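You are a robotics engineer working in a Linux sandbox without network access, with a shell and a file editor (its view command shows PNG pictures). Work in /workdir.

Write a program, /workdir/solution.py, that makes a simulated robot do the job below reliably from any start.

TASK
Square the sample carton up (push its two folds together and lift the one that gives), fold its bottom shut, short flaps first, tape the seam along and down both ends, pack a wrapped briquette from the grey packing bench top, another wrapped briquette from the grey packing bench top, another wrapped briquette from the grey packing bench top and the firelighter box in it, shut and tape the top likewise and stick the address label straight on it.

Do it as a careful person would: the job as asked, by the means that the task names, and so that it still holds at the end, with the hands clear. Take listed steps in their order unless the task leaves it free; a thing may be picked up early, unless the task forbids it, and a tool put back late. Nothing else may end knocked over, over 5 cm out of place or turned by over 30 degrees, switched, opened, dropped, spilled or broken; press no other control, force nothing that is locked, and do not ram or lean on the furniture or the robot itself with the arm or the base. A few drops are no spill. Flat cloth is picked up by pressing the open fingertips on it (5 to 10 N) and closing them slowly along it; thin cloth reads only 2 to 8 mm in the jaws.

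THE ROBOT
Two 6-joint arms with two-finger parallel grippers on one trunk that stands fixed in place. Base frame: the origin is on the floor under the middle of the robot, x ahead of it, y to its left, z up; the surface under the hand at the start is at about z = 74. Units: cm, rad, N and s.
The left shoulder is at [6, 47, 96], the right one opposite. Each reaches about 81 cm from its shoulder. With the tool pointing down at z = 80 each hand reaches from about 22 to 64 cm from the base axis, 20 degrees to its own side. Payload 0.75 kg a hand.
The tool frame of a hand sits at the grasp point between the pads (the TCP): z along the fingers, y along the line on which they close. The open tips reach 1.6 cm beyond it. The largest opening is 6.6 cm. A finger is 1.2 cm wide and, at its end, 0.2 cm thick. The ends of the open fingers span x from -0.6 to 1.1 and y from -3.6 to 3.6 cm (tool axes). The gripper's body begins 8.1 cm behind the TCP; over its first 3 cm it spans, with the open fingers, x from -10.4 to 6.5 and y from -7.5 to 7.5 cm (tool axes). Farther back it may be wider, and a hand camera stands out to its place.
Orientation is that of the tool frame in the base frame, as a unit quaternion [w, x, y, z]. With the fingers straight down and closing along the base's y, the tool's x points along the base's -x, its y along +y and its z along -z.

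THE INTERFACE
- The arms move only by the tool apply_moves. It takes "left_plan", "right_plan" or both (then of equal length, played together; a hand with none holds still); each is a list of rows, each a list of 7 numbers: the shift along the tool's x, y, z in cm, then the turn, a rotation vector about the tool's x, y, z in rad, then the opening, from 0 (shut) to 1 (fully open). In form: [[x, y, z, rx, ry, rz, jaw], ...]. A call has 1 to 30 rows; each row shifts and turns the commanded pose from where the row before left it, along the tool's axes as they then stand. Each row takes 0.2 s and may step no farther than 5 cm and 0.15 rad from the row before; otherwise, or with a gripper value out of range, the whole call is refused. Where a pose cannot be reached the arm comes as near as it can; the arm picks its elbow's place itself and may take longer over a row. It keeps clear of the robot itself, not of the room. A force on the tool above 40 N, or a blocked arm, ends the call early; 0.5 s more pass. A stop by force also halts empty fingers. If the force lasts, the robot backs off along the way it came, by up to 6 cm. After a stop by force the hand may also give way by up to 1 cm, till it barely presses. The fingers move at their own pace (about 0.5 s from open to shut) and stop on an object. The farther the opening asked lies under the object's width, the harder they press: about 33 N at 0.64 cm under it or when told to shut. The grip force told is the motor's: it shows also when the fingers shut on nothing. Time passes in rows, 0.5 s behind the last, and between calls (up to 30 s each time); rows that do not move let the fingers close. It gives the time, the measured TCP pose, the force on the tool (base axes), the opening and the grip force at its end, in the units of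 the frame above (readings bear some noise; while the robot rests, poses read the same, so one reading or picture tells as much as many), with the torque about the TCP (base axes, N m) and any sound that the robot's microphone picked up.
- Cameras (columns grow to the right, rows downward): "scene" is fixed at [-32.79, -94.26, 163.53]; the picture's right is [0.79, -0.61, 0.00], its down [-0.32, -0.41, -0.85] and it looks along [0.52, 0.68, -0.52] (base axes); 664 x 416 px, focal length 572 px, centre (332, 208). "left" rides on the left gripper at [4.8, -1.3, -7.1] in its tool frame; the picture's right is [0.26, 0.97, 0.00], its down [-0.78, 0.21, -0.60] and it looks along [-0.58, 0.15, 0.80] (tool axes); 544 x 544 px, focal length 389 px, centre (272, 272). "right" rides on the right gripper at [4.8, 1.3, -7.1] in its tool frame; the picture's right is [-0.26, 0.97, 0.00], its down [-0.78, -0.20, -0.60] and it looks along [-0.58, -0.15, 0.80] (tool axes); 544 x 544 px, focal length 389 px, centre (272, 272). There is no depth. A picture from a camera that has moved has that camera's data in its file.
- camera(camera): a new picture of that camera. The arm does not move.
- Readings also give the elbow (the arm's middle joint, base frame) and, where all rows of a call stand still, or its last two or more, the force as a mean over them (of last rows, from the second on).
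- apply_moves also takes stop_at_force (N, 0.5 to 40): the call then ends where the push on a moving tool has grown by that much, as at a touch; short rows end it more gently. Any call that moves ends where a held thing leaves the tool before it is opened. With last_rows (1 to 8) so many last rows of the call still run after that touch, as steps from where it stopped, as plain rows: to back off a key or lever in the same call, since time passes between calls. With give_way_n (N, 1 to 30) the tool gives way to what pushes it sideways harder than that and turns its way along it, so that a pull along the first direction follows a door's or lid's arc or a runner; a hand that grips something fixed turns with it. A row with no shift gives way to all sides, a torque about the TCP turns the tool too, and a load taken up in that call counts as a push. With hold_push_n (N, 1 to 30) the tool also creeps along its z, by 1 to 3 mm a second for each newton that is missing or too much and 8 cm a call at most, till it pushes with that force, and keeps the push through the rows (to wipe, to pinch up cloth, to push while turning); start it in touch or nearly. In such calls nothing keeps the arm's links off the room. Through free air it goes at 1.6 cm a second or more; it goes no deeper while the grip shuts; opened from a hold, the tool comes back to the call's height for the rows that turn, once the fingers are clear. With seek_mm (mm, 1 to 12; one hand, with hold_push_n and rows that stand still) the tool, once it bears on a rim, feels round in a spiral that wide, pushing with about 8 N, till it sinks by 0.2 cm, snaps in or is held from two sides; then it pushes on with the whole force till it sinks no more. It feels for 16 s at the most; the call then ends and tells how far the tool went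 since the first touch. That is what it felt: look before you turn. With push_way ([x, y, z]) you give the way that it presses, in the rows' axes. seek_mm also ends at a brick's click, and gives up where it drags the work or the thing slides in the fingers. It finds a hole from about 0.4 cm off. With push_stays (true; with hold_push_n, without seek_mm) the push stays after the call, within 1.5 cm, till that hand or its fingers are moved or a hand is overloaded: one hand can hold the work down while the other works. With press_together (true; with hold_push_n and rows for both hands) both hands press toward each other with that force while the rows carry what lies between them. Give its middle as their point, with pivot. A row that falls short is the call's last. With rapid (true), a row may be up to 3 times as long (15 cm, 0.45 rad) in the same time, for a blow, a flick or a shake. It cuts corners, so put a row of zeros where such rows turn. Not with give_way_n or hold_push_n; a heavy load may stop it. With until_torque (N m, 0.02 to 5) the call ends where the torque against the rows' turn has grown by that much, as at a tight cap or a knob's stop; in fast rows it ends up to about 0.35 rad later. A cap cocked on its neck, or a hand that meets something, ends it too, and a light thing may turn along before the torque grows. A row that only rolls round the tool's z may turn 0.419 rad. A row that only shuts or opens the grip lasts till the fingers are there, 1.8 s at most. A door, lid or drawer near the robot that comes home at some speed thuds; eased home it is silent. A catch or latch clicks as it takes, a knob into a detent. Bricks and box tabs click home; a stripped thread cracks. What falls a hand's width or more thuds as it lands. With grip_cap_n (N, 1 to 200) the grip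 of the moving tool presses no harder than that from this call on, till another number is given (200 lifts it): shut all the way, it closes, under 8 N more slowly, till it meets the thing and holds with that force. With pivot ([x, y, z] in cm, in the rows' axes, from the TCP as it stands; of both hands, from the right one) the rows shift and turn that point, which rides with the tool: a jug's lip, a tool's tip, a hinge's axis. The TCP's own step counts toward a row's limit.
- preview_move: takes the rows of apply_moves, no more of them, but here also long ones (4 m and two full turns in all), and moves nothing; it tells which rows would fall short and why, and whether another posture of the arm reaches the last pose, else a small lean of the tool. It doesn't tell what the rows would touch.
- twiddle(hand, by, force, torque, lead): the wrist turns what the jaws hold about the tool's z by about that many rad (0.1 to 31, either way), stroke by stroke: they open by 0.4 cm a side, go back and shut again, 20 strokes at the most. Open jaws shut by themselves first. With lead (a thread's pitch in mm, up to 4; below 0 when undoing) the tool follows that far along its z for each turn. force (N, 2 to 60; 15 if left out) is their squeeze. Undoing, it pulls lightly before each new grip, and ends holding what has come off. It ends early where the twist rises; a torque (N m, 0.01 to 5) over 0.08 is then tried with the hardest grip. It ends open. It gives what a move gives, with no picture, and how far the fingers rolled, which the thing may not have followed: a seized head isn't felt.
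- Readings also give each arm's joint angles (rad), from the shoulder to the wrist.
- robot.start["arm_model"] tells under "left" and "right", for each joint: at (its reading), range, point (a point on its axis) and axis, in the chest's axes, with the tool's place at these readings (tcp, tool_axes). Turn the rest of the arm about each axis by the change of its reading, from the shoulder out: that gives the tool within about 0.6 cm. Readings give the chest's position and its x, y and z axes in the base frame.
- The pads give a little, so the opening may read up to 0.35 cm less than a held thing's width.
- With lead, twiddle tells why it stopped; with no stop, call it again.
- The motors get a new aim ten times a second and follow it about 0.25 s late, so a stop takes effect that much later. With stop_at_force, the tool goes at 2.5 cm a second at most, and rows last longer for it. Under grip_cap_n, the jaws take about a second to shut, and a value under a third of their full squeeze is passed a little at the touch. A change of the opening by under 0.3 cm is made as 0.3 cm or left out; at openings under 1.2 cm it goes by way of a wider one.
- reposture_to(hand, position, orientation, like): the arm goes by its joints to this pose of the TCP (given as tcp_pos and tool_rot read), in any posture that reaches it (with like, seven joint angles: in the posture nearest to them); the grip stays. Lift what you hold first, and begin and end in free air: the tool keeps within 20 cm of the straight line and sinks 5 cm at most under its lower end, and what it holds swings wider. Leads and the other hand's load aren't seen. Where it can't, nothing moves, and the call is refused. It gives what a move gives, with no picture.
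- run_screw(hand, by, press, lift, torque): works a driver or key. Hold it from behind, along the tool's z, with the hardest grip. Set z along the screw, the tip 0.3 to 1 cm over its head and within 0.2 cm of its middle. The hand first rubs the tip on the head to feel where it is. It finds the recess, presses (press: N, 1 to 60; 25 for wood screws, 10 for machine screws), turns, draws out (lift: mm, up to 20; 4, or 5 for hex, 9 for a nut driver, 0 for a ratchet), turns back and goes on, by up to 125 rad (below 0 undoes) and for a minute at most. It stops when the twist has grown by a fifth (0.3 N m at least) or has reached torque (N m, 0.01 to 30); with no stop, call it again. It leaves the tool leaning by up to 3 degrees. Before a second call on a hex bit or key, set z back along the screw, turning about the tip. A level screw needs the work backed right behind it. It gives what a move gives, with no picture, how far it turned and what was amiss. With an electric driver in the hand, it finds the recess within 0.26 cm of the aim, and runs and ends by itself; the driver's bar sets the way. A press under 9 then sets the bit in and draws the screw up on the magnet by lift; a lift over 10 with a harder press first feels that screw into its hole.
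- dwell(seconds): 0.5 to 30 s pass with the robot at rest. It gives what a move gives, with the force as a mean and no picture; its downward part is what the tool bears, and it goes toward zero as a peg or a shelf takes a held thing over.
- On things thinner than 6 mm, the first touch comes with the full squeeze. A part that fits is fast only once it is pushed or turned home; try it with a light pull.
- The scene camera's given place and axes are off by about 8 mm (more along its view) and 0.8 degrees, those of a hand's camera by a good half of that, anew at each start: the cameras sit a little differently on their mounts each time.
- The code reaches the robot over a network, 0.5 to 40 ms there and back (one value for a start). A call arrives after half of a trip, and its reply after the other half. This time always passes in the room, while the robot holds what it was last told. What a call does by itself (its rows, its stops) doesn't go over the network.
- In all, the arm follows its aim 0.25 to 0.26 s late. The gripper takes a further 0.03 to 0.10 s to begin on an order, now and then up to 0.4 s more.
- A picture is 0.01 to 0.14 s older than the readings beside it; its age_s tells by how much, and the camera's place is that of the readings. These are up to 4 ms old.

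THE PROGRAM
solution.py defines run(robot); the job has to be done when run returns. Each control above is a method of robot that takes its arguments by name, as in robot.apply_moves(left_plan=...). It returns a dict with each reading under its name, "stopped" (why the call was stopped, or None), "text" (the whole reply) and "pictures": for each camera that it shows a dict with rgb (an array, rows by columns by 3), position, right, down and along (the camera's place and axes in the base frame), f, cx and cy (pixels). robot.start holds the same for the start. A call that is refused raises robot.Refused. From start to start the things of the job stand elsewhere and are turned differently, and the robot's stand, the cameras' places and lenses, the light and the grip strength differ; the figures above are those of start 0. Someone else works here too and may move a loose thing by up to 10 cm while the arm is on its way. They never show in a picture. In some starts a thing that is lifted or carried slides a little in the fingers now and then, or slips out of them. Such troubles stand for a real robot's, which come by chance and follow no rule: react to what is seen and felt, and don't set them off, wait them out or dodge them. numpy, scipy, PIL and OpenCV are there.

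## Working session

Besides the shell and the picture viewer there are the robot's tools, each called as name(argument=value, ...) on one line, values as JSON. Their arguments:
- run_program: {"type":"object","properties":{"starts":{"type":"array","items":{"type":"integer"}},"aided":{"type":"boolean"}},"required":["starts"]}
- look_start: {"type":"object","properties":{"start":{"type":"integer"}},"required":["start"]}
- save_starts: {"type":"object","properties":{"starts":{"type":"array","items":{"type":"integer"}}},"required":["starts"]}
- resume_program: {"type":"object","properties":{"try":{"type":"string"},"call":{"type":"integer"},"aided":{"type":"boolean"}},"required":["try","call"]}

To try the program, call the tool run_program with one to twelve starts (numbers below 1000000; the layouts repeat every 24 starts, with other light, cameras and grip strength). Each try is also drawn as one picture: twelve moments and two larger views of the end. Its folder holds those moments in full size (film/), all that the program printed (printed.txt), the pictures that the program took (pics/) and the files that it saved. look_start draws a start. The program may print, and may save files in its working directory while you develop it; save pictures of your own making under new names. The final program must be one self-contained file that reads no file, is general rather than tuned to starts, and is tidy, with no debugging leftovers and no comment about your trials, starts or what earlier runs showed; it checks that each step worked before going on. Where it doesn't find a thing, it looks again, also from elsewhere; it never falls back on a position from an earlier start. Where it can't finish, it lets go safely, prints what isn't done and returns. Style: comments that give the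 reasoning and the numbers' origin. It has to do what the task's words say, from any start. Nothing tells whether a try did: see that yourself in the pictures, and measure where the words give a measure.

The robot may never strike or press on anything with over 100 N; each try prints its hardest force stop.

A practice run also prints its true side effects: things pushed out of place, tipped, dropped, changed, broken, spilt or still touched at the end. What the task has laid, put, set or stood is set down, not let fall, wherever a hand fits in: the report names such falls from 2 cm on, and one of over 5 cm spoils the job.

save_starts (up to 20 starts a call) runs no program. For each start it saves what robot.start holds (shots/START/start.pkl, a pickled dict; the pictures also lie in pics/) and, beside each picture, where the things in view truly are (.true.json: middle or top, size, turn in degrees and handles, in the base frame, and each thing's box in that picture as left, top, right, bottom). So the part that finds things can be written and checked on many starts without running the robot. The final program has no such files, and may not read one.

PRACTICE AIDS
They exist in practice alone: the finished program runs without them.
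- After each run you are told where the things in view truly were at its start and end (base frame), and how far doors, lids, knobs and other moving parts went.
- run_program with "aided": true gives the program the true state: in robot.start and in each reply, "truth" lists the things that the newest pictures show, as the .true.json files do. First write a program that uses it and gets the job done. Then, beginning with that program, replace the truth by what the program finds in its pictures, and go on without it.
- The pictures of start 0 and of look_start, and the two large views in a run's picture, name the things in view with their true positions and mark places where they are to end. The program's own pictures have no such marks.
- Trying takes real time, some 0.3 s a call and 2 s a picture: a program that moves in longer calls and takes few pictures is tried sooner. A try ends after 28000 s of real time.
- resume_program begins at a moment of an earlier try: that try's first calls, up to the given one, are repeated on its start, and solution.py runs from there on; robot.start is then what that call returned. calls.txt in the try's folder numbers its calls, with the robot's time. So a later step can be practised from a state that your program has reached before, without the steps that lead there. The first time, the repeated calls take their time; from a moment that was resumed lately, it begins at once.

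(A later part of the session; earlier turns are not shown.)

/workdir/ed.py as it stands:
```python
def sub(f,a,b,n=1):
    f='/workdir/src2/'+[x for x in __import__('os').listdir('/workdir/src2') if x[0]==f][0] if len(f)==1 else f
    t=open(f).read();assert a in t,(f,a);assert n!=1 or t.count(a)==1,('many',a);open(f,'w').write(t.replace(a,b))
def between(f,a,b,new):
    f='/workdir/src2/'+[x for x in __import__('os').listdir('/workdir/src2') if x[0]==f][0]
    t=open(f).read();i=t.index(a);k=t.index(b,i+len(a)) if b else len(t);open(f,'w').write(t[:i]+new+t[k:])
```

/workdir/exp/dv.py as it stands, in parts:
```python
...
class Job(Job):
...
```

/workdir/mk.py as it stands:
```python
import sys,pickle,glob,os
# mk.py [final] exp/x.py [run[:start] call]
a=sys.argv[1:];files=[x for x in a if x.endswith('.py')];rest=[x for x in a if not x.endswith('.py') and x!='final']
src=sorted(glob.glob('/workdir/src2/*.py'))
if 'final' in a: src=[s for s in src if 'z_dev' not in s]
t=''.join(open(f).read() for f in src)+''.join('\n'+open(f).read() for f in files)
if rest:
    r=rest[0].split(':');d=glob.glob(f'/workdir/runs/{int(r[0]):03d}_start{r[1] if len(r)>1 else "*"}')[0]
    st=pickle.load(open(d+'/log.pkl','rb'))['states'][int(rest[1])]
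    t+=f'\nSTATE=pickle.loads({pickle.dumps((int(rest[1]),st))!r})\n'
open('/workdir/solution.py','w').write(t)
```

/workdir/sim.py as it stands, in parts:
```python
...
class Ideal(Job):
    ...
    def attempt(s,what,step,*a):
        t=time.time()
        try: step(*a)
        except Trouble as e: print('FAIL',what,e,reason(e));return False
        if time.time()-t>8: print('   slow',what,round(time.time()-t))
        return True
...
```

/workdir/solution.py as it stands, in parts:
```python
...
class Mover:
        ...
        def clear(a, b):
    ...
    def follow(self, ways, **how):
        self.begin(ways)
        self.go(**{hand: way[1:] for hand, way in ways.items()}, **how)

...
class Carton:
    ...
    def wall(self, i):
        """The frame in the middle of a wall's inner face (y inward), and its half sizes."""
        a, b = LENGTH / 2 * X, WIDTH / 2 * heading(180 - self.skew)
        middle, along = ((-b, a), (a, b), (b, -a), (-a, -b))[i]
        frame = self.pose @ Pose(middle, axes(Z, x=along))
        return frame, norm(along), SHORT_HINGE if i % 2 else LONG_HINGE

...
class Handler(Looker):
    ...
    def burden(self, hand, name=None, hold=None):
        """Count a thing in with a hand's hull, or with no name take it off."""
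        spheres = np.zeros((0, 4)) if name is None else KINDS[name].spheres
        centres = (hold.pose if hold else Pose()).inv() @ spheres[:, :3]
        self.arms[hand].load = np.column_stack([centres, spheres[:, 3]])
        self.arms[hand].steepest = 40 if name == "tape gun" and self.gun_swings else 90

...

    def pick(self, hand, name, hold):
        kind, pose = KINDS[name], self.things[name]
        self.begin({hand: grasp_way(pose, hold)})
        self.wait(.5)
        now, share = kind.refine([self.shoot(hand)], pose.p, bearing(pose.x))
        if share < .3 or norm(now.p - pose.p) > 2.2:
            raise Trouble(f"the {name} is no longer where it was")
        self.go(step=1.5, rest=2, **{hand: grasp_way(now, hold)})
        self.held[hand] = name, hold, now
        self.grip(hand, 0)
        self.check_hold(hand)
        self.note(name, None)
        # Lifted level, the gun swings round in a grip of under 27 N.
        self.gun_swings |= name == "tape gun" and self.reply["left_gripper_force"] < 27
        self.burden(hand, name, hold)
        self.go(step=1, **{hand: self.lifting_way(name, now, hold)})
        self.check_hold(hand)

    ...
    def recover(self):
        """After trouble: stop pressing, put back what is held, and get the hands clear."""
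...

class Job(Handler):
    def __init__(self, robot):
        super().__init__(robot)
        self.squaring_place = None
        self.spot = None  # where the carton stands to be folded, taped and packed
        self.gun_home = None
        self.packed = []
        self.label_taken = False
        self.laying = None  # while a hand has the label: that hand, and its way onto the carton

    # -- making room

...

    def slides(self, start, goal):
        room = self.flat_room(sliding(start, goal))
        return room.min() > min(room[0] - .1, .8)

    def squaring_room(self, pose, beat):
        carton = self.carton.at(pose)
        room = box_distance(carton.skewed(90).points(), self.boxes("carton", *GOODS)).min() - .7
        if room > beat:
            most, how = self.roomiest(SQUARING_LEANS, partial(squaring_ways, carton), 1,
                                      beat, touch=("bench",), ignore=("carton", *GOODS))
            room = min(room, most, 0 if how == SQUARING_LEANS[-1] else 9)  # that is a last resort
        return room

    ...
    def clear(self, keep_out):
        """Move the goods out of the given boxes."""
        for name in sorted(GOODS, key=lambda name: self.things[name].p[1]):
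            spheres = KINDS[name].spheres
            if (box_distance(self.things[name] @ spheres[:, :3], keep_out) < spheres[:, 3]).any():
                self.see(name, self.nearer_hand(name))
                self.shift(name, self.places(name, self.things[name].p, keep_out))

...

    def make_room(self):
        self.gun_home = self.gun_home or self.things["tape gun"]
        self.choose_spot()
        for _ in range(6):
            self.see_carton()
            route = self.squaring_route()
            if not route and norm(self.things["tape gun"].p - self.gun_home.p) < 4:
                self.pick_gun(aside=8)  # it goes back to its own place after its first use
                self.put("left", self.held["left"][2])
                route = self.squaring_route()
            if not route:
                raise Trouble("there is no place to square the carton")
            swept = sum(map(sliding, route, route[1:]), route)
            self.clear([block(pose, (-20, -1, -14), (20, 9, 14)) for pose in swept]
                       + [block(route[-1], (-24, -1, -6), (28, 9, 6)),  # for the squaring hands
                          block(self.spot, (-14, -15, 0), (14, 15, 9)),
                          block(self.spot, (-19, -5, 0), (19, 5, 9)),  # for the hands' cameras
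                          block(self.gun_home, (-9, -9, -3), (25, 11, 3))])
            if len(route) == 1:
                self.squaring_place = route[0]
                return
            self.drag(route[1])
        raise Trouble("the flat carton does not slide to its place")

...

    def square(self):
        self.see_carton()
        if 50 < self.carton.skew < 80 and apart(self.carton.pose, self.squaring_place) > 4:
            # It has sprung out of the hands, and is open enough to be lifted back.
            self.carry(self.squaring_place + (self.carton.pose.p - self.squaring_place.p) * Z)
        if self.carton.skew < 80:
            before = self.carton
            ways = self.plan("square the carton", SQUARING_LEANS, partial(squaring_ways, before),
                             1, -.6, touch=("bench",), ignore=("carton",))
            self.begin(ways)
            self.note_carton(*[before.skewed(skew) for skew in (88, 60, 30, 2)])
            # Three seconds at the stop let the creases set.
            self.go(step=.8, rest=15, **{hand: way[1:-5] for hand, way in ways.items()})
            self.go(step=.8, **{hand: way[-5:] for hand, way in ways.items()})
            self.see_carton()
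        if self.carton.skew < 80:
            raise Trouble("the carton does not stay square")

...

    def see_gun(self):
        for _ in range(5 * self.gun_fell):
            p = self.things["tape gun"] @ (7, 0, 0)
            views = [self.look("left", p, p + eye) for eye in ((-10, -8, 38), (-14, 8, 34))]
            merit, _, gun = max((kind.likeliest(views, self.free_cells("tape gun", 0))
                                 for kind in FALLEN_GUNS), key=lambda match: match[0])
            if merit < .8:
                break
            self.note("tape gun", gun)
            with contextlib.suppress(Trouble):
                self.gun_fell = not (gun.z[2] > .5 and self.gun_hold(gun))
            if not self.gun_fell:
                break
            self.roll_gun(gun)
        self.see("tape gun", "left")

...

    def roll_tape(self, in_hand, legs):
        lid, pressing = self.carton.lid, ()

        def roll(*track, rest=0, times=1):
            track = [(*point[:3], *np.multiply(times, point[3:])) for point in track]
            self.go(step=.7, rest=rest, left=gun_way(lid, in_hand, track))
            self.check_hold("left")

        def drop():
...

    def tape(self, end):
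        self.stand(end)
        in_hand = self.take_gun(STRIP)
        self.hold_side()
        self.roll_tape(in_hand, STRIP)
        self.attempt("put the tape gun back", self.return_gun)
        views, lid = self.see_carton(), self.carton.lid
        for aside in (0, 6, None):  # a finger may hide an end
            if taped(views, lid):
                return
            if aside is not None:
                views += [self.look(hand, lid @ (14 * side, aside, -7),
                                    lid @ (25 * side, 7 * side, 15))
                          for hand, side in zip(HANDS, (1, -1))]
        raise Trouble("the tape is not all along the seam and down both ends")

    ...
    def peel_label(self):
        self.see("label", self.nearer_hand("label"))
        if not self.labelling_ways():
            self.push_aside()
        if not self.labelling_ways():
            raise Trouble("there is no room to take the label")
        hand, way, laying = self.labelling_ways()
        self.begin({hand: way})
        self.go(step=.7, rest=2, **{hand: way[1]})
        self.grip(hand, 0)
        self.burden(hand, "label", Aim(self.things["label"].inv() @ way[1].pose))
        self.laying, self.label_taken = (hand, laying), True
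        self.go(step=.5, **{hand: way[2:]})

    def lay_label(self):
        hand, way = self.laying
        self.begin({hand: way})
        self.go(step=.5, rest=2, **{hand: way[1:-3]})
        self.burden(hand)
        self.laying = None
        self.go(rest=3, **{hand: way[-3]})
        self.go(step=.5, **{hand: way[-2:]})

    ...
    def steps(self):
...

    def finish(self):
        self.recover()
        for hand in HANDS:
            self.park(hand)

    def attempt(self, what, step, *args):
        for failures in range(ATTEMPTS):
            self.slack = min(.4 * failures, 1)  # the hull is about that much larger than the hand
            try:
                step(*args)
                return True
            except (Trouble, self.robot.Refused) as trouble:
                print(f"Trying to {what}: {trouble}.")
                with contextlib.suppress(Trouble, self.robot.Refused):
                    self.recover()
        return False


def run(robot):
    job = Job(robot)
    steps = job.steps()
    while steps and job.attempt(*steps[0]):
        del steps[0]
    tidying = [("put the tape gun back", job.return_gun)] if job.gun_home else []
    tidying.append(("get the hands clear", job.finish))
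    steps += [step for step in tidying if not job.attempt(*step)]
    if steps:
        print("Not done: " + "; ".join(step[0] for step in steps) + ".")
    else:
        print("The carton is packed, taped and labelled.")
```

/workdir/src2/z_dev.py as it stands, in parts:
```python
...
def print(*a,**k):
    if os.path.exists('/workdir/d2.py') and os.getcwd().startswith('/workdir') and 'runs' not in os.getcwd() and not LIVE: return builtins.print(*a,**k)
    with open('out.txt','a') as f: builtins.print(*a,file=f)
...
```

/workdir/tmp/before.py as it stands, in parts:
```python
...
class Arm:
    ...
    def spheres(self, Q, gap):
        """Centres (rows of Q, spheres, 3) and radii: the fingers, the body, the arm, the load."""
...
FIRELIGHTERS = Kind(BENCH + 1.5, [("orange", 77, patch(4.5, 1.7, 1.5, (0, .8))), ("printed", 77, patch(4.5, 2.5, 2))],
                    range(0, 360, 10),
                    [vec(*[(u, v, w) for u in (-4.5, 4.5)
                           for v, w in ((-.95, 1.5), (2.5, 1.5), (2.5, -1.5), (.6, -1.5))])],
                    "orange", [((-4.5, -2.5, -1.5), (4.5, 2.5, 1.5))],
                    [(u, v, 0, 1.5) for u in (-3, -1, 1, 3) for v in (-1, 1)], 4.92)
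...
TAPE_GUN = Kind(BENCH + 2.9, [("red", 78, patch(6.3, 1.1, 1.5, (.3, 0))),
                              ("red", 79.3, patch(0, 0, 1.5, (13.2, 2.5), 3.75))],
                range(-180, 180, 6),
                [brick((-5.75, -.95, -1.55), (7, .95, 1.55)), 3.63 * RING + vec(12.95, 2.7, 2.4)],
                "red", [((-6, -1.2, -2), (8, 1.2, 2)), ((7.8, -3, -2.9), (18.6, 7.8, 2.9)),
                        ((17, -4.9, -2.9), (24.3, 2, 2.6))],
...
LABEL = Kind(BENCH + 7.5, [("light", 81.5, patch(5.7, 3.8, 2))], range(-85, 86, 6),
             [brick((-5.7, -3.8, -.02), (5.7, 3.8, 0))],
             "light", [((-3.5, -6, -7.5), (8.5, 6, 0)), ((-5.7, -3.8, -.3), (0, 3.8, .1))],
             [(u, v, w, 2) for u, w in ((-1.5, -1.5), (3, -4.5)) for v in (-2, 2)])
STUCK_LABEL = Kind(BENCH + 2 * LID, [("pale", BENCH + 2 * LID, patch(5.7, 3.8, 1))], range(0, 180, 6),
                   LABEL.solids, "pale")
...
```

```bash
cd /workdir; python3 tmp/same.py | grep -v '^@@' | sed -n 1,62p | cut -c1-200 | grep -E "^\+" | head -40; bash simall | grep -E "####|FAIL|END|NO ROOM|Error" | paste -sd' ' | sed 's/####/\n/g' > tmp/new.txt; diff tmp/base.txt tmp/new.txt && echo SAME; head -3 tmp/new.txt
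cat > tmp/k.py <<'E'
import numpy as np
A={};B={}
exec(open('tmp/before.py').read(),A);exec(open('solution.py').read(),B)
u,v=np.meshgrid(*[np.arange(-26,26.1,.5)]*2,indexing='ij')
def sig(k): return (k.z,list(k.bearings),k.colour,k.width,np.array(k.boxes).tolist(),k.spheres.tolist(),[s.tolist() for s in k.solids],[(c,z,p(u,v).tolist()) for c,z,p in k.marks],k.tilt.R.tolist())
for n in 'BRIQUETTE FIRELIGHTERS TAPE_GUN LABEL STUCK_LABEL'.split(): print(n,sig(A[n])==sig(B[n]))
print([sig(a)==sig(b) for a,b in zip(A['FALLEN_GUNS'],B['FALLEN_GUNS'])],A['TACK']==B['TACK'],A['STRIP']==B['STRIP'])
E
./py tmp/k.py
```

```text
+++ 
+ROBOT_BODY = [block(Pose(), (-30, -62, 70), (PLATE, 62, 83.6)), *[block(Pose(), (-2, 39 * side, 83), (14, 55 * side, 93)) for side in (1, -1)], *[block(Pose(), (1, 42 * side, 93), (11, 52 * side, 101
+        unloaded = arm.q + arm.sag(arm.q)
+        give = [arm.tool(unloaded - arm.sag(arm.q, np.r_[newton, 0, 0, 0])).p - arm.tool().p for newton in (X, Y, Z)]
+                gaps = box_distance(centres[:, part], boxes) - wide[part]
+                room = np.minimum(room, gaps.min(1))
+            ways = [-here.z, Z, Z - here.z, self.arms[hand].shoulder - here.p]
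+            ways += [Z + heading(b) for b in range(0, 360, 60)]
+                facing = Pose(centre, axes(centre - self.pose.p, self.pose.x))
+                parts.append(facing @ (radius * RING))
+        inside = 0 <= min(row, column) and max(row, column) < len(self.free)
+        return inside and self.free[row, column]
+BRIQUETTE = Kind(z=BENCH + 1.9, bearings=range(0, 180, 10), colour='solid', width=3.64, marks=[('card', 76.4, patch(4.6, 1.6, 1.5)), ('solid', 76, patch(6, 1.9, 1.5))], solids=[np.vstack([r * RING[:,
+FIRELIGHTERS = Kind(z=BENCH + 1.5, bearings=range(0, 360, 10), colour='orange', width=4.92, marks=[('orange', 77, patch(4.5, 1.7, 1.5, (0, 0.8))), ('printed', 77, patch(4.5, 2.5, 2))], solids=[vec(*[
+TAPE_GUN = Kind(z=BENCH + 2.9, bearings=range(-180, 180, 6), colour='red', width=2.16, marks=[('red', 78, patch(6.3, 1.1, 1.5, (0.3, 0))), ('red', 79.3, patch(0, 0, 1.5, (13.2, 2.5), 3.75))], solids=
+    half = 0.45 * np.ptp(tape, 0)[:2]
+    marks = [('red', z + 1, patch(6, 1.3, 1.5)), ('warm', z + tape[:, 2].mean() + 2, patch(*half, 2, tape.mean(0)))]
+LABEL = Kind(z=BENCH + 7.5, bearings=range(-85, 86, 6), colour='light', marks=[('light', 81.5, patch(5.7, 3.8, 2))], solids=[brick((-5.7, -3.8, -0.02), (5.7, 3.8, 0))], boxes=[((-3.5, -6, -7.5), (8.5
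+STUCK_LABEL = Kind(z=BENCH + 2 * LID, bearings=range(0, 180, 6), colour='pale', marks=[('pale', BENCH + 2 * LID, patch(5.7, 3.8, 1))], solids=LABEL.solids)
+        x, z, turn, twist = numbers
+        return Pose((x, 0, z), about(Z, twist) @ about(Y, turn)) @ in_hand
+                card = np.median(warmth[4:][free[4:]])
+                found |= free[:4].all(0) & (abs(warmth[:4].mean(0) - card) > 0.12)
+    joint = max(range(20, 130), key=lambda k: 2 * wood[k - 8:k].sum() - wood[k:k + 30].sum())
+    right = MAP[0, joint, 1]
+                roll = self.random.uniform(-150, 150)
+                room, paths = self.rate(self.viewpoint(hand, at, eye, roll), 3)
+            near = norm((MAP - p)[..., :2]) < radius
+            pose = KINDS[name].find([view], self.free_cells(name) & near)
+        higher = 12 * (self.carton.skew < 9)
+            views += [self.look(hand, self.carton.pose.p, lid @ eye + higher * Z) for hand, eye in zip(HANDS[::-1], eyes) if hand not in busy]
+        rise = skew - rock
+        return (skew, (LENGTH * (cos(rock) - 0.5) + spare, LENGTH * sin(rock) + 0.2, left), (-LENGTH / 2 - WIDTH * cos(rise) - spare, WIDTH * sin(rise) - 0.7, right))
+def turning_way(carton, goal, degrees, hand, askew, first, last):
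+    side, start, up = (1 if hand == 'left' else -1, carton.pose, about(X, askew) @ Z)
+    normal = way * flap.y * cos(between) - flap.z * sin(between)
+    return Aim(placed(R, BALL, point), 0, force * normal)
+    poses = [Pose((along, 0, up - 2 * LID), about(Y, -roll) @ about(Z, way_round)) for along, up, roll in stages]
SAME

 start 24   NO ROOM turn the carton [(15, 5, 10, 0), (15, -5, 40, 90)]  l/21: carton r14 s7 0.9; r/21: joint1 r2 -0.2; carton r11 s7 0.2;   NO ROOM turn the carton [(15, 5, 10, 0), (15, -5, 40, 90)]  l/17: r/17: joint1 r2 -0.2; carton r8 s7 0.2; END 624 134.7 END hash 986033 
 start 25 END 598 135.8 END hash 538513 
BRIQUETTE True
FIRELIGHTERS True
TAPE_GUN True
LABEL True
STUCK_LABEL True
[True, True, True, True] True True
```

```bash
cd /workdir; cat > tmp/e4.py <<'E'
from ed import *
sub('j','''            except (Trouble, self.robot.Refused) as trouble:
                print''','''            except (Trouble, self.robot.Refused, ValueError) as trouble:  # the last: a fit failed
                print''')
sub('j','''        self.laying = None  # while a hand has the label: that hand, and its way onto the carton''','''        self.laying = None  # while a hand has the label: that hand, and its two ways''')
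sub('j','''self.label_taken = (hand, laying), True''','''self.label_taken = (hand, way, laying), True''')
sub('j','''        hand, way = self.laying
''','''        hand, _, way = self.laying
''')
sub('j','''    def finish(self):
        self.recover()
''','''    def finish(self):
        self.recover()
        if self.laying:  # a label that could not be laid on goes back to its feeder
            hand, peeling, _ = self.laying
            self.follow({hand: peeling[::-1]}, step=.5)
            self.burden(hand)
            self.laying = None
''')
def doc(sig,text,f='j'):
    ind=' '*(len(sig)-len(sig.lstrip())+4)
    sub(f,sig+'\n',sig+'\n'+ind+'"""'+text+'"""\n')
doc('    def attempt(self, what, step, *args):','Whether a step worked. After each failure the hands are freed and it begins anew.')
doc('    def make_room(self):','Set the goods aside and slide the flat carton, till there is room to square it.')
doc('    def square(self):','Open the flat carton into a tube. Within 10 degrees, its flaps square it fully.')
doc('    def see_gun(self):','Find the gun. If it has fallen, first roll it to where it can be taken up again.')
doc('    def roll_tape(self, in_hand, legs):','Roll the tape along the legs and down the far wall, cut it, and lift both hands off.')
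doc('    def tape(self, end):','One strip up the near wall, along the whole seam and down the far wall.')
doc('    def squaring_room(self, pose, beat):','The room to square the carton at a pose, not worked out in full if under `beat`.')
doc('    def slides(self, start, goal):','Whether the flat carton keeps 0.8 cm to all things on its way, or what it has now.')
doc('    def pick(self, hand, name, hold):','Lift a thing, after a last look from 7 cm off: it may have been moved meanwhile.','i')
sub('j','''class Job(Handler):
''','''class Job(Handler):
    """The steps. Each raises Trouble if it cannot be done, or if its check fails."""

''')
sub('j','''    job = Job(robot)
''','''    """Do the steps in their order. Whatever happens, end with the gun back and the hands clear."""
    job = Job(robot)
''')
E
PYTHONPATH=. python3 tmp/e4.py; for f in src2/[a-j]*.py; do awk -v f=${f:5:1} 'length>100{print f":"NR": "$0}' $f; done; grep -n laying src2/z_dev.py sim.py exp/dv.py; ./py sim.py 25 | tail -2; python3 mk.py final; python3 tmp/same.py | tail -1; grep -n "pickle\|open(\|truth" solution.py
```

```text
END 598 135.8
END hash 272647
unused ['run']
```

```bash
cd /workdir; PYTHONHASHSEED=0 ./py sim.py 25 | tail -1; cp solution.py tmp/final1.py
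```

```text
END hash 538513
```

run_program(starts=[192,193,194,195,196,197,198,199,200,201,202,203])

```text
start 192: the program crashed; ended at 823 s after 392 calls; force stops 0; side effects: none; picture: runs/104_start192/film.png
truly, at the start (base frame, cm): sample carton middle [37.6, 44.9, 74.2], turned -61.0 degrees; wrapped briquette middle [32.6, -2.4, 75.9], turned -4.0 degrees; sample carton inside top [33.7, 42.7, 81.8], turned -61.0 degrees; wrapped briquette middle [33.3, 13.9, 75.9], turned -12.0 degrees; wrapped briquette middle [37.5, 5.4, 75.9], turned -2.0 degrees; firelighter box middle [48.8, -8.9, 75.5], turned 163.0 degrees; address label middle [54.8, 13.0, 81.5], turned -128.0 degrees; sample carton left bottom flap middle [28.5, 43.8, 74.8], turned to 0.0 degrees (shut 90.0, open 0.0); sample carton front bottom flap middle [29.8, 40.6, 74.2], turned to 0.0 degrees (shut 90.0, open 0.0); sample carton left wall middle [35.9, 48.0, 74.8], turned to 2.0 degrees (shut 90.0, open 0.0); sample carton back bottom flap middle [37.1, 27.5, 75.1], turned to 0.0 degrees (shut 90.0, open 0.0); sample carton back wall middle [44.9, 31.8, 75.1], turned to 178.0 degrees (shut 90.0, open 0.0); sample carton right bottom flap middle [39.2, 24.6, 74.4], turned to -0.0 degrees (shut 90.0, open 0.0); sample carton left top flap middle [43.3, 52.1, 74.8], turned to 0.0 degrees (shut 90.0, open 0.0); sample carton front top flap middle [45.4, 49.2, 74.2], turned to 0.0 degrees (shut 90.0, open 0.0); sample carton back top flap middle [52.7, 36.1, 75.1], turned to 0.0 degrees (shut 90.0, open 0.0)
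truly, at the end (base frame, cm): sample carton middle [26.9, 25.5, 86.6], turned -104.0 degrees; wrapped briquette middle [34.9, -9.9, 75.9], turned -1.0 degrees; sample carton inside top [34.4, 23.7, 91.1], turned -104.0 degrees; wrapped briquette middle [38.6, -17.3, 75.9], turned 178.0 degrees; wrapped briquette middle [32.6, -2.4, 75.9], turned -4.0 degrees; firelighter box middle [48.8, -8.9, 75.5], turned 163.0 degrees; address label middle [54.8, 13.0, 81.5], turned -128.0 degrees; sample carton left bottom flap middle [35.9, 30.6, 90.8], turned to 97.4 degrees (shut 90.0, open 0.0); sample carton front bottom flap middle [30.6, 24.6, 91.7], turned to 90.3 degrees (shut 90.0, open 0.0); sample carton left wall middle [37.0, 34.2, 86.6], turned to 87.4 degrees (shut 90.0, open 0.0); sample carton back bottom flap middle [38.0, 22.1, 91.7], turned to 90.5 degrees (shut 90.0, open 0.0); sample carton right bottom flap middle [32.7, 16.1, 90.9], turned to 96.9 degrees (shut 90.0, open 0.0); sample carton back wall middle [41.7, 21.2, 86.6], turned to 92.6 degrees (shut 90.0, open 0.0); sample carton left top flap middle [37.0, 34.2, 78.2], turned to 0.3 degrees (shut 90.0, open 0.0); sample carton front top flap middle [27.0, 25.5, 77.8], turned to 1.1 degrees (shut 90.0, open 0.0); sample carton right wall middle [31.7, 12.5, 86.6], turned to 87.4 degrees (shut 90.0, open 0.0)
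truly, parts that move: sample carton left bottom flap turns from 90 (shut) to 0 (open) degrees: 0 at the start, 0 to 172 on the way, 97.4 at the end; sample carton front bottom flap turns from 90 (shut) to 0 (open) degrees: 0 at the start, -1.5 to 90.5 on the way, 90.3 at the end; sample carton left wall turns from 90 (shut) to 0 (open) degrees: 2 at the start, 2 to 135 on the way, 87.4 at the end; sample carton back bottom flap turns from 90 (shut) to 0 (open) degrees: 0 at the start, -1.2 to 90.6 on the way, 90.5 at the end; sample carton back wall turns from 90 (shut) to 0 (open) degrees: 178 at the start, 45 to 178 on the way, 92.6 at the end; sample carton right bottom flap turns from 90 (shut) to 0 (open) degrees: -0 at the start, -0 to 172 on the way, 96.9 at the end; sample carton left top flap turns from 90 (shut) to 0 (open) degrees: 0 at the start, 0 to 0.4 on the way, 0.3 at the end; sample carton front top flap turns from 90 (shut) to 0 (open) degrees: 0 at the start, -3.9 to 1.5 on the way, 1.1 at the end
Trying to put the tape gun back: stopped in row 8 (left hand): the held thing left the tool; the commanded pose is now the measured one.
Trying to put the tape gun back: the tape gun is not to be seen.
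Traceback (most recent call last):
  File "solution.py", line 2467, in run
    while steps and job.attempt(*steps[0]):
                    ~~~~~~~~~~~^^^^^^^^^^^
  File "solution.py", line 2454, in attempt
    step(*args)
    ~~~~^^^^^^^
  File "solution.py", line 2271, in tape
    self.attempt("put the tape gun back", self.return_gun)
    ~~~~~~~~~~~~^^^^^^^^^^^^^^^^^^^^^^^^^^^^^^^^^^^^^^^^^^
  File "solution.py", line 2454, in attempt
    step(*args)
    ~~~~^^^^^^^
  File "solution.py", line 2190, in return_gun
    self.see_gun()
    ~~~~~~~~~~~~^^
  File "solution.py", line 2164, in see_gun
    p = self.things["tape gun"] @ (7, 0, 0)
        ~~~~~~~~~~~^^^^^^^^^^^^
KeyError: 'tape gun'

start 193: the program ran to its end; ended at 1740 s after 756 calls; force stops 0; side effects: none; picture: runs/104_start193/film.png
truly, at the start (base frame, cm): wrapped briquette middle [33.4, -3.9, 75.9], turned 9.0 degrees; sample carton inside top [35.1, 31.1, 81.8], turned -129.0 degrees; wrapped briquette middle [26.4, -24.0, 75.9], turned -24.0 degrees; wrapped briquette middle [28.3, -13.4, 75.9], turned 15.0 degrees; firelighter box middle [46.8, -29.1, 75.5], turned -163.0 degrees; address label middle [46.7, -6.7, 81.5], turned -77.0 degrees; sample carton back wall middle [29.2, 16.6, 75.1], turned to 178.0 degrees (shut 90.0, open 0.0); sample carton left wall middle [40.7, 31.1, 74.8], turned to 2.0 degrees (shut 90.0, open 0.0); sample carton back top flap middle [36.1, 11.1, 75.1], turned to 0.0 degrees (shut 90.0, open 0.0); sample carton front top flap middle [45.5, 22.8, 74.2], turned to 0.0 degrees (shut 90.0, open 0.0); label feeder middle [49.2, -6.1, 77.7], turned -77.0 degrees; sample carton back bottom flap middle [22.2, 22.2, 75.1], turned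 to 0.0 degrees (shut 90.0, open 0.0); sample carton left top flap middle [47.4, 25.8, 74.8], turned to 0.0 degrees (shut 90.0, open 0.0); sample carton front bottom flap middle [31.6, 33.9, 74.2], turned to 0.0 degrees (shut 90.0, open 0.0); sample carton left bottom flap middle [34.1, 36.4, 74.8], turned to 0.0 degrees (shut 90.0, open 0.0); sample carton right top flap middle [33.6, 8.6, 74.4], turned to -0.0 degrees (shut 90.0, open 0.0)
truly, at the end (base frame, cm): wrapped briquette middle [40.0, 27.5, 76.6], turned -28.0 degrees; sample carton left top flap middle [39.6, 27.0, 83.9], turned to 89.9 degrees (shut 90.0, open 0.0); sample carton back top flap middle [32.8, 21.9, 84.3], turned to 90.2 degrees (shut 90.0, open 0.0); sample carton left wall middle [41.1, 30.5, 79.2], turned to 89.0 degrees (shut 90.0, open 0.0); sample carton front top flap middle [39.9, 18.8, 84.3], turned to 90.2 degrees (shut 90.0, open 0.0); sample carton back wall middle [29.3, 23.6, 79.2], turned to 91.0 degrees (shut 90.0, open 0.0); grate middle [39.0, -53.2, 74.8], turned 0.0 degrees; narrow clay tile middle [51.9, -55.5, 79.0], turned -90.0 degrees; red tape gun middle [46.8, 55.3, 76.9], turned 30.0 degrees; narrow clay tile middle [55.3, -55.5, 79.0], turned -90.0 degrees; wide clay tile middle [58.7, -55.5, 79.0], turned -90.0 degrees
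truly, parts that move: sample carton back wall turns from 90 (shut) to 0 (open) degrees: 178 at the start, 45 to 178 on the way, 91 at the end; sample carton left wall turns from 90 (shut) to 0 (open) degrees: 2 at the start, 2 to 135 on the way, 89 at the end; sample carton back top flap turns from 90 (shut) to 0 (open) degrees: 0 at the start, -2.2 to 90.3 on the way, 90.2 at the end; sample carton front top flap turns from 90 (shut) to 0 (open) degrees: 0 at the start, -79.1 to 90.3 on the way, 90.2 at the end; sample carton back bottom flap turns from 90 (shut) to 0 (open) degrees: 0 at the start, -1.5 to 90.5 on the way, 90 at the end; sample carton left top flap turns from 90 (shut) to 0 (open) degrees: 0 at the start, 0 to 138.5 on the way, 89.9 at the end; sample carton front bottom flap turns from 90 (shut) to 0 (open) degrees: 0 at the start, -1.5 to 90.5 on the way, 90 at the end; sample carton left bottom flap turns from 90 (shut) to 0 (open) degrees: 0 at the start, 0 to 172 on the way, 89.7 at the end
The carton is packed, taped and labelled.

start 194: the program ran to its end; ended at 1743 s after 745 calls; force stops 0; side effects: none; picture: runs/104_start194/film.png
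truly, at the start (base frame, cm): wrapped briquette middle [34.4, -29.9, 75.9], turned -69.0 degrees; sample carton inside top [38.1, 24.9, 81.8], turned -125.0 degrees; wrapped briquette middle [27.1, -6.3, 75.9], turned -9.0 degrees; wrapped briquette middle [29.2, -13.7, 75.9], turned 6.0 degrees; firelighter box middle [48.7, -27.7, 75.5], turned -171.0 degrees; address label middle [44.1, -13.2, 81.5], turned -82.0 degrees; label feeder middle [46.6, -12.8, 77.7], turned -82.0 degrees; sample carton left wall middle [43.8, 25.2, 74.8], turned to 2.0 degrees (shut 90.0, open 0.0); sample carton front bottom flap middle [34.5, 27.5, 74.2], turned to 0.0 degrees (shut 90.0, open 0.0); sample carton left bottom flap middle [36.8, 30.1, 74.8], turned to 0.0 degrees (shut 90.0, open 0.0); sample carton back wall middle [33.2, 10.1, 75.1], turned to 178.0 degrees (shut 90.0, open 0.0); sample carton back bottom flap middle [25.9, 15.2, 75.1], turned to 0.0 degrees (shut 90.0, open 0.0); sample carton front top flap middle [49.0, 17.3, 74.2], turned to 0.0 degrees (shut 90.0, open 0.0); sample carton left top flap middle [50.7, 20.4, 74.8], turned to 0.0 degrees (shut 90.0, open 0.0); sample carton right wall middle [31.1, 7.2, 74.4], turned to 2.0 degrees (shut 90.0, open 0.0); sample carton back top flap middle [40.4, 5.0, 75.1], turned to 0.0 degrees (shut 90.0, open 0.0)
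truly, at the end (base frame, cm): sample carton middle [43.5, 17.9, 79.2], turned -116.0 degrees; address label middle [33.5, 22.5, 84.5], turned -25.0 degrees; sample carton left top flap middle [39.8, 27.7, 83.9], turned to 89.9 degrees (shut 90.0, open 0.0); sample carton back top flap middle [33.0, 22.7, 84.3], turned to 90.1 degrees (shut 90.0, open 0.0); sample carton left wall middle [41.4, 31.2, 79.2], turned to 89.0 degrees (shut 90.0, open 0.0); sample carton front top flap middle [40.1, 19.5, 84.3], turned to 90.2 degrees (shut 90.0, open 0.0); sample carton back wall middle [29.6, 24.3, 79.2], turned to 91.0 degrees (shut 90.0, open 0.0); sample carton right top flap middle [33.3, 14.5, 83.9], turned to 89.9 degrees (shut 90.0, open 0.0); grate middle [39.0, -53.2, 74.8], turned 0.0 degrees; narrow clay tile middle [51.9, -55.5, 79.0], turned -90.0 degrees; red tape gun middle [45.5, 55.6, 76.9], turned 32.0 degrees; narrow clay tile middle [55.3, -55.5, 79.0], turned -90.0 degrees; sample carton right wall middle [31.7, 11.0, 79.2], turned to 89.0 degrees (shut 90.0, open 0.0); wide clay tile middle [58.7, -55.5, 79.0], turned -90.0 degrees; label feeder middle [46.6, -12.8, 77.7], turned -82.0 degrees
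truly, parts that move: sample carton left wall turns from 90 (shut) to 0 (open) degrees: 2 at the start, 2 to 135 on the way, 89 at the end; sample carton front bottom flap turns from 90 (shut) to 0 (open) degrees: 0 at the start, -1.5 to 90.5 on the way, 90 at the end; sample carton left bottom flap turns from 90 (shut) to 0 (open) degrees: 0 at the start, 0 to 172 on the way, 89.7 at the end; sample carton back wall turns from 90 (shut) to 0 (open) degrees: 178 at the start, 45 to 178 on the way, 91 at the end; sample carton back bottom flap turns from 90 (shut) to 0 (open) degrees: 0 at the start, -1.5 to 90.5 on the way, 90 at the end; sample carton front top flap turns from 90 (shut) to 0 (open) degrees: 0 at the start, -76.5 to 90.3 on the way, 90.2 at the end; sample carton left top flap turns from 90 (shut) to 0 (open) degrees: 0 at the start, 0 to 136.5 on the way, 89.9 at the end; sample carton right wall turns from 90 (shut) to 0 (open) degrees: 2 at the start, 2 to 135 on the way, 89 at the end
The carton is packed, taped and labelled.

start 195: the program ran to its end; ended at 1834 s after 783 calls; force stops 0; side effects: none; picture: runs/104_start195/film.png
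truly, at the start (base frame, cm): wrapped briquette middle [29.9, -13.8, 75.9], turned -15.0 degrees; sample carton inside top [34.6, 29.6, 81.8], turned -77.0 degrees; wrapped briquette middle [27.6, -25.0, 75.9], turned -136.0 degrees; wrapped briquette middle [26.5, -3.1, 75.9], turned -23.0 degrees; firelighter box middle [40.0, -24.5, 75.5], turned -141.0 degrees; address label middle [47.0, -10.4, 81.5], turned -53.0 degrees; sample carton back bottom flap middle [33.5, 14.0, 75.1], turned to 0.0 degrees (shut 90.0, open 0.0); sample carton back wall middle [42.2, 15.9, 75.1], turned to 178.0 degrees (shut 90.0, open 0.0); sample carton front bottom flap middle [30.2, 28.6, 74.2], turned to 0.0 degrees (shut 90.0, open 0.0); sample carton right bottom flap middle [34.6, 10.6, 74.4], turned to -0.0 degrees (shut 90.0, open 0.0); sample carton right wall middle [42.9, 12.5, 74.4], turned to 2.0 degrees (shut 90.0, open 0.0); sample carton left bottom flap middle [29.9, 32.1, 74.8], turned to 0.0 degrees (shut 90.0, open 0.0); sample carton left wall middle [38.2, 34.0, 74.8], turned to 2.0 degrees (shut 90.0, open 0.0); label feeder middle [49.1, -8.8, 77.7], turned -53.0 degrees; sample carton back top flap middle [50.8, 17.8, 75.1], turned to 0.0 degrees (shut 90.0, open 0.0); sample carton front top flap middle [47.6, 32.5, 74.2], turned to 0.0 degrees (shut 90.0, open 0.0)
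truly, at the end (base frame, cm): address label middle [33.8, 22.2, 84.5], turned -27.0 degrees; sample carton back top flap middle [32.9, 22.6, 84.3], turned to 90.1 degrees (shut 90.0, open 0.0); sample carton left wall middle [41.4, 31.0, 79.2], turned to 88.9 degrees (shut 90.0, open 0.0); sample carton front top flap middle [39.9, 19.4, 84.3], turned to 90.2 degrees (shut 90.0, open 0.0); sample carton back wall middle [29.4, 24.4, 79.2], turned to 91.1 degrees (shut 90.0, open 0.0); sample carton right top flap middle [33.0, 14.5, 83.9], turned to 89.9 degrees (shut 90.0, open 0.0); red tape gun middle [38.8, 53.3, 76.9], turned 16.0 degrees; grate middle [39.0, -53.2, 74.8], turned 0.0 degrees; narrow clay tile middle [51.9, -55.5, 79.0], turned -90.0 degrees; narrow clay tile middle [55.3, -55.5, 79.0], turned -90.0 degrees; sample carton right wall middle [31.4, 11.0, 79.2], turned to 88.9 degrees (shut 90.0, open 0.0); wide clay tile middle [58.7, -55.5, 79.0], turned -90.0 degrees
truly, parts that move: sample carton back bottom flap turns from 90 (shut) to 0 (open) degrees: 0 at the start, -1.5 to 90.5 on the way, 90 at the end; sample carton back wall turns from 90 (shut) to 0 (open) degrees: 178 at the start, 45 to 178 on the way, 91.1 at the end; sample carton front bottom flap turns from 90 (shut) to 0 (open) degrees: 0 at the start, -1.5 to 90.5 on the way, 90 at the end; sample carton right bottom flap turns from 90 (shut) to 0 (open) degrees: -0 at the start, -0 to 172 on the way, 89.7 at the end; sample carton right wall turns from 90 (shut) to 0 (open) degrees: 2 at the start, 2 to 135 on the way, 88.9 at the end; sample carton left bottom flap turns from 90 (shut) to 0 (open) degrees: 0 at the start, 0 to 172 on the way, 89.7 at the end; sample carton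 left wall turns from 90 (shut) to 0 (open) degrees: 2 at the start, 2 to 135 on the way, 88.9 at the end; sample carton back top flap turns from 90 (shut) to 0 (open) degrees: 0 at the start, -2 to 90.3 on the way, 90.1 at the end
Trying to pack the firelighter box: the firelighter box is not in the hand.
The carton is packed, taped and labelled.

start 196: the program ran to its end; ended at 1750 s after 754 calls; force stops 0; side effects: none; picture: runs/104_start196/film.png
truly, at the start (base frame, cm): wrapped briquette middle [30.6, -28.8, 75.9], turned -1.0 degrees; sample carton inside top [36.2, 27.3, 81.8], turned -119.0 degrees; wrapped briquette middle [30.7, -13.9, 75.9], turned -124.0 degrees; wrapped briquette middle [28.6, -36.3, 75.9], turned 19.0 degrees; firelighter box middle [53.0, -23.4, 75.5], turned -9.0 degrees; address label middle [44.7, -10.5, 81.5], turned -96.0 degrees; sample carton back wall middle [32.7, 12.0, 75.1], turned to 178.0 degrees (shut 90.0, open 0.0); ash pan middle [39.7, -73.0, 75.8], turned -90.0 degrees; sample carton back bottom flap middle [25.0, 16.4, 75.1], turned to 0.0 degrees (shut 90.0, open 0.0); sample carton back top flap middle [40.4, 7.7, 75.1], turned to 0.0 degrees (shut 90.0, open 0.0); grate middle [39.0, -58.2, 74.8], turned 0.0 degrees; sample carton front bottom flap middle [32.3, 29.4, 74.2], turned to 0.0 degrees (shut 90.0, open 0.0); sample carton left wall middle [41.8, 28.1, 74.8], turned to 2.0 degrees (shut 90.0, open 0.0); sample carton front top flap middle [47.8, 20.7, 74.2], turned to 0.0 degrees (shut 90.0, open 0.0); narrow clay tile middle [51.9, -60.5, 79.0], turned -90.0 degrees; sample carton left bottom flap middle [34.4, 32.3, 74.8], turned to 0.0 degrees (shut 90.0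, open 0.0)
truly, at the end (base frame, cm): sample carton middle [43.5, 17.1, 79.2], turned -117.0 degrees; address label middle [34.3, 21.6, 84.5], turned -27.0 degrees; sample carton left top flap middle [40.0, 27.1, 83.9], turned to 89.9 degrees (shut 90.0, open 0.0); sample carton back top flap middle [33.2, 22.3, 84.3], turned to 90.2 degrees (shut 90.0, open 0.0); sample carton front top flap middle [40.1, 18.9, 84.3], turned to 90.2 degrees (shut 90.0, open 0.0); sample carton back wall middle [29.8, 24.0, 79.2], turned to 90.5 degrees (shut 90.0, open 0.0); red tape gun middle [35.6, 52.5, 76.9], turned 16.0 degrees; sample carton right top flap middle [33.3, 14.0, 83.9], turned to 89.9 degrees (shut 90.0, open 0.0); grate middle [39.0, -58.2, 74.8], turned 0.0 degrees; narrow clay tile middle [51.9, -60.5, 79.0], turned -90.0 degrees; sample carton right wall middle [31.6, 10.6, 79.2], turned to 89.5 degrees (shut 90.0, open 0.0); narrow clay tile middle [55.3, -60.5, 79.0], turned -90.0 degrees
truly, parts that move: sample carton back wall turns from 90 (shut) to 0 (open) degrees: 178 at the start, 45 to 178 on the way, 90.5 at the end; sample carton back bottom flap turns from 90 (shut) to 0 (open) degrees: 0 at the start, -1.4 to 90.5 on the way, 90 at the end; sample carton back top flap turns from 90 (shut) to 0 (open) degrees: 0 at the start, -2.1 to 90.3 on the way, 90.2 at the end; sample carton front bottom flap turns from 90 (shut) to 0 (open) degrees: 0 at the start, -1.5 to 90.5 on the way, 90 at the end; sample carton left wall turns from 90 (shut) to 0 (open) degrees: 2 at the start, 2 to 135 on the way, 89.5 at the end; sample carton front top flap turns from 90 (shut) to 0 (open) degrees: 0 at the start, -77.1 to 90.3 on the way, 90.2 at the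 end; sample carton left bottom flap turns from 90 (shut) to 0 (open) degrees: 0 at the start, 0 to 172 on the way, 89.7 at the end; sample carton left top flap turns from 90 (shut) to 0 (open) degrees: 0 at the start, 0 to 136.1 on the way, 89.9 at the end
The carton is packed, taped and labelled.

start 197: the program ran to its end; ended at 1751 s after 757 calls; force stops 0; side effects: none; picture: runs/104_start197/film.png
truly, at the start (base frame, cm): wrapped briquette middle [40.6, -33.5, 75.9], turned -116.0 degrees; sample carton inside top [26.9, 27.9, 81.8], turned -77.0 degrees; wrapped briquette middle [30.6, -17.7, 75.9], turned -5.0 degrees; wrapped briquette middle [26.8, -2.2, 75.9], turned 12.0 degrees; firelighter box middle [43.0, -22.2, 75.5], turned 2.0 degrees; address label middle [45.1, -7.6, 81.5], turned -107.0 degrees; label feeder middle [47.6, -8.3, 77.7], turned -107.0 degrees; sample carton back wall middle [34.5, 14.2, 75.1], turned to 178.0 degrees (shut 90.0, open 0.0); sample carton back top flap middle [43.1, 16.1, 75.1], turned to 0.0 degrees (shut 90.0, open 0.0); sample carton back bottom flap middle [25.8, 12.3, 75.1], turned to 0.0 degrees (shut 90.0, open 0.0); sample carton front top flap middle [39.9, 30.8, 74.2], turned to 0.0 degrees (shut 90.0, open 0.0); sample carton left wall middle [30.4, 32.3, 74.8], turned to 2.0 degrees (shut 90.0, open 0.0); sample carton left top flap middle [38.7, 34.1, 74.8], turned to 0.0 degrees (shut 90.0, open 0.0); sample carton front bottom flap middle [22.5, 26.9, 74.2], turned to 0.0 degrees (shut 90.0, open 0.0); sample carton left bottom flap middle [22.2, 30.4, 74.8], turned to 0.0 degrees (shut 90.0, open 0.0); carton leaflet middle [68.0, 14.1, 87.3], turned -87.0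 degrees
truly, at the end (base frame, cm): address label middle [33.8, 22.7, 84.5], turned -28.0 degrees; sample carton left top flap middle [39.7, 27.9, 83.9], turned to 89.9 degrees (shut 90.0, open 0.0); sample carton back top flap middle [32.8, 23.1, 84.3], turned to 90.1 degrees (shut 90.0, open 0.0); sample carton left wall middle [41.4, 31.3, 79.2], turned to 89.2 degrees (shut 90.0, open 0.0); sample carton front top flap middle [39.7, 19.7, 84.3], turned to 90.2 degrees (shut 90.0, open 0.0); sample carton back wall middle [29.4, 24.9, 79.2], turned to 90.8 degrees (shut 90.0, open 0.0); sample carton right top flap middle [32.8, 14.9, 83.9], turned to 89.9 degrees (shut 90.0, open 0.0); grate middle [39.0, -53.2, 74.8], turned 0.0 degrees; narrow clay tile middle [51.9, -55.5, 79.0], turned -90.0 degrees; red tape gun middle [43.8, 54.9, 76.9], turned 24.0 degrees; narrow clay tile middle [55.3, -55.5, 79.0], turned -90.0 degrees; sample carton right wall middle [31.0, 11.5, 79.2], turned to 89.2 degrees (shut 90.0, open 0.0); wide clay tile middle [58.7, -55.5, 79.0], turned -90.0 degrees
truly, parts that move: sample carton back wall turns from 90 (shut) to 0 (open) degrees: 178 at the start, 45 to 178 on the way, 90.8 at the end; sample carton back top flap turns from 90 (shut) to 0 (open) degrees: 0 at the start, -2.2 to 90.3 on the way, 90.1 at the end; sample carton back bottom flap turns from 90 (shut) to 0 (open) degrees: 0 at the start, -1.5 to 90.5 on the way, 90 at the end; sample carton front top flap turns from 90 (shut) to 0 (open) degrees: 0 at the start, -77.7 to 90.3 on the way, 90.2 at the end; sample carton left wall turns from 90 (shut) to 0 (open) degrees: 2 at the start, 2 to 135 on the way, 89.2 at the end; sample carton left top flap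 turns from 90 (shut) to 0 (open) degrees: 0 at the start, 0 to 137.4 on the way, 89.9 at the end; sample carton front bottom flap turns from 90 (shut) to 0 (open) degrees: 0 at the start, -1.5 to 90.5 on the way, 90 at the end; sample carton left bottom flap turns from 90 (shut) to 0 (open) degrees: 0 at the start, 0 to 172 on the way, 89.7 at the end
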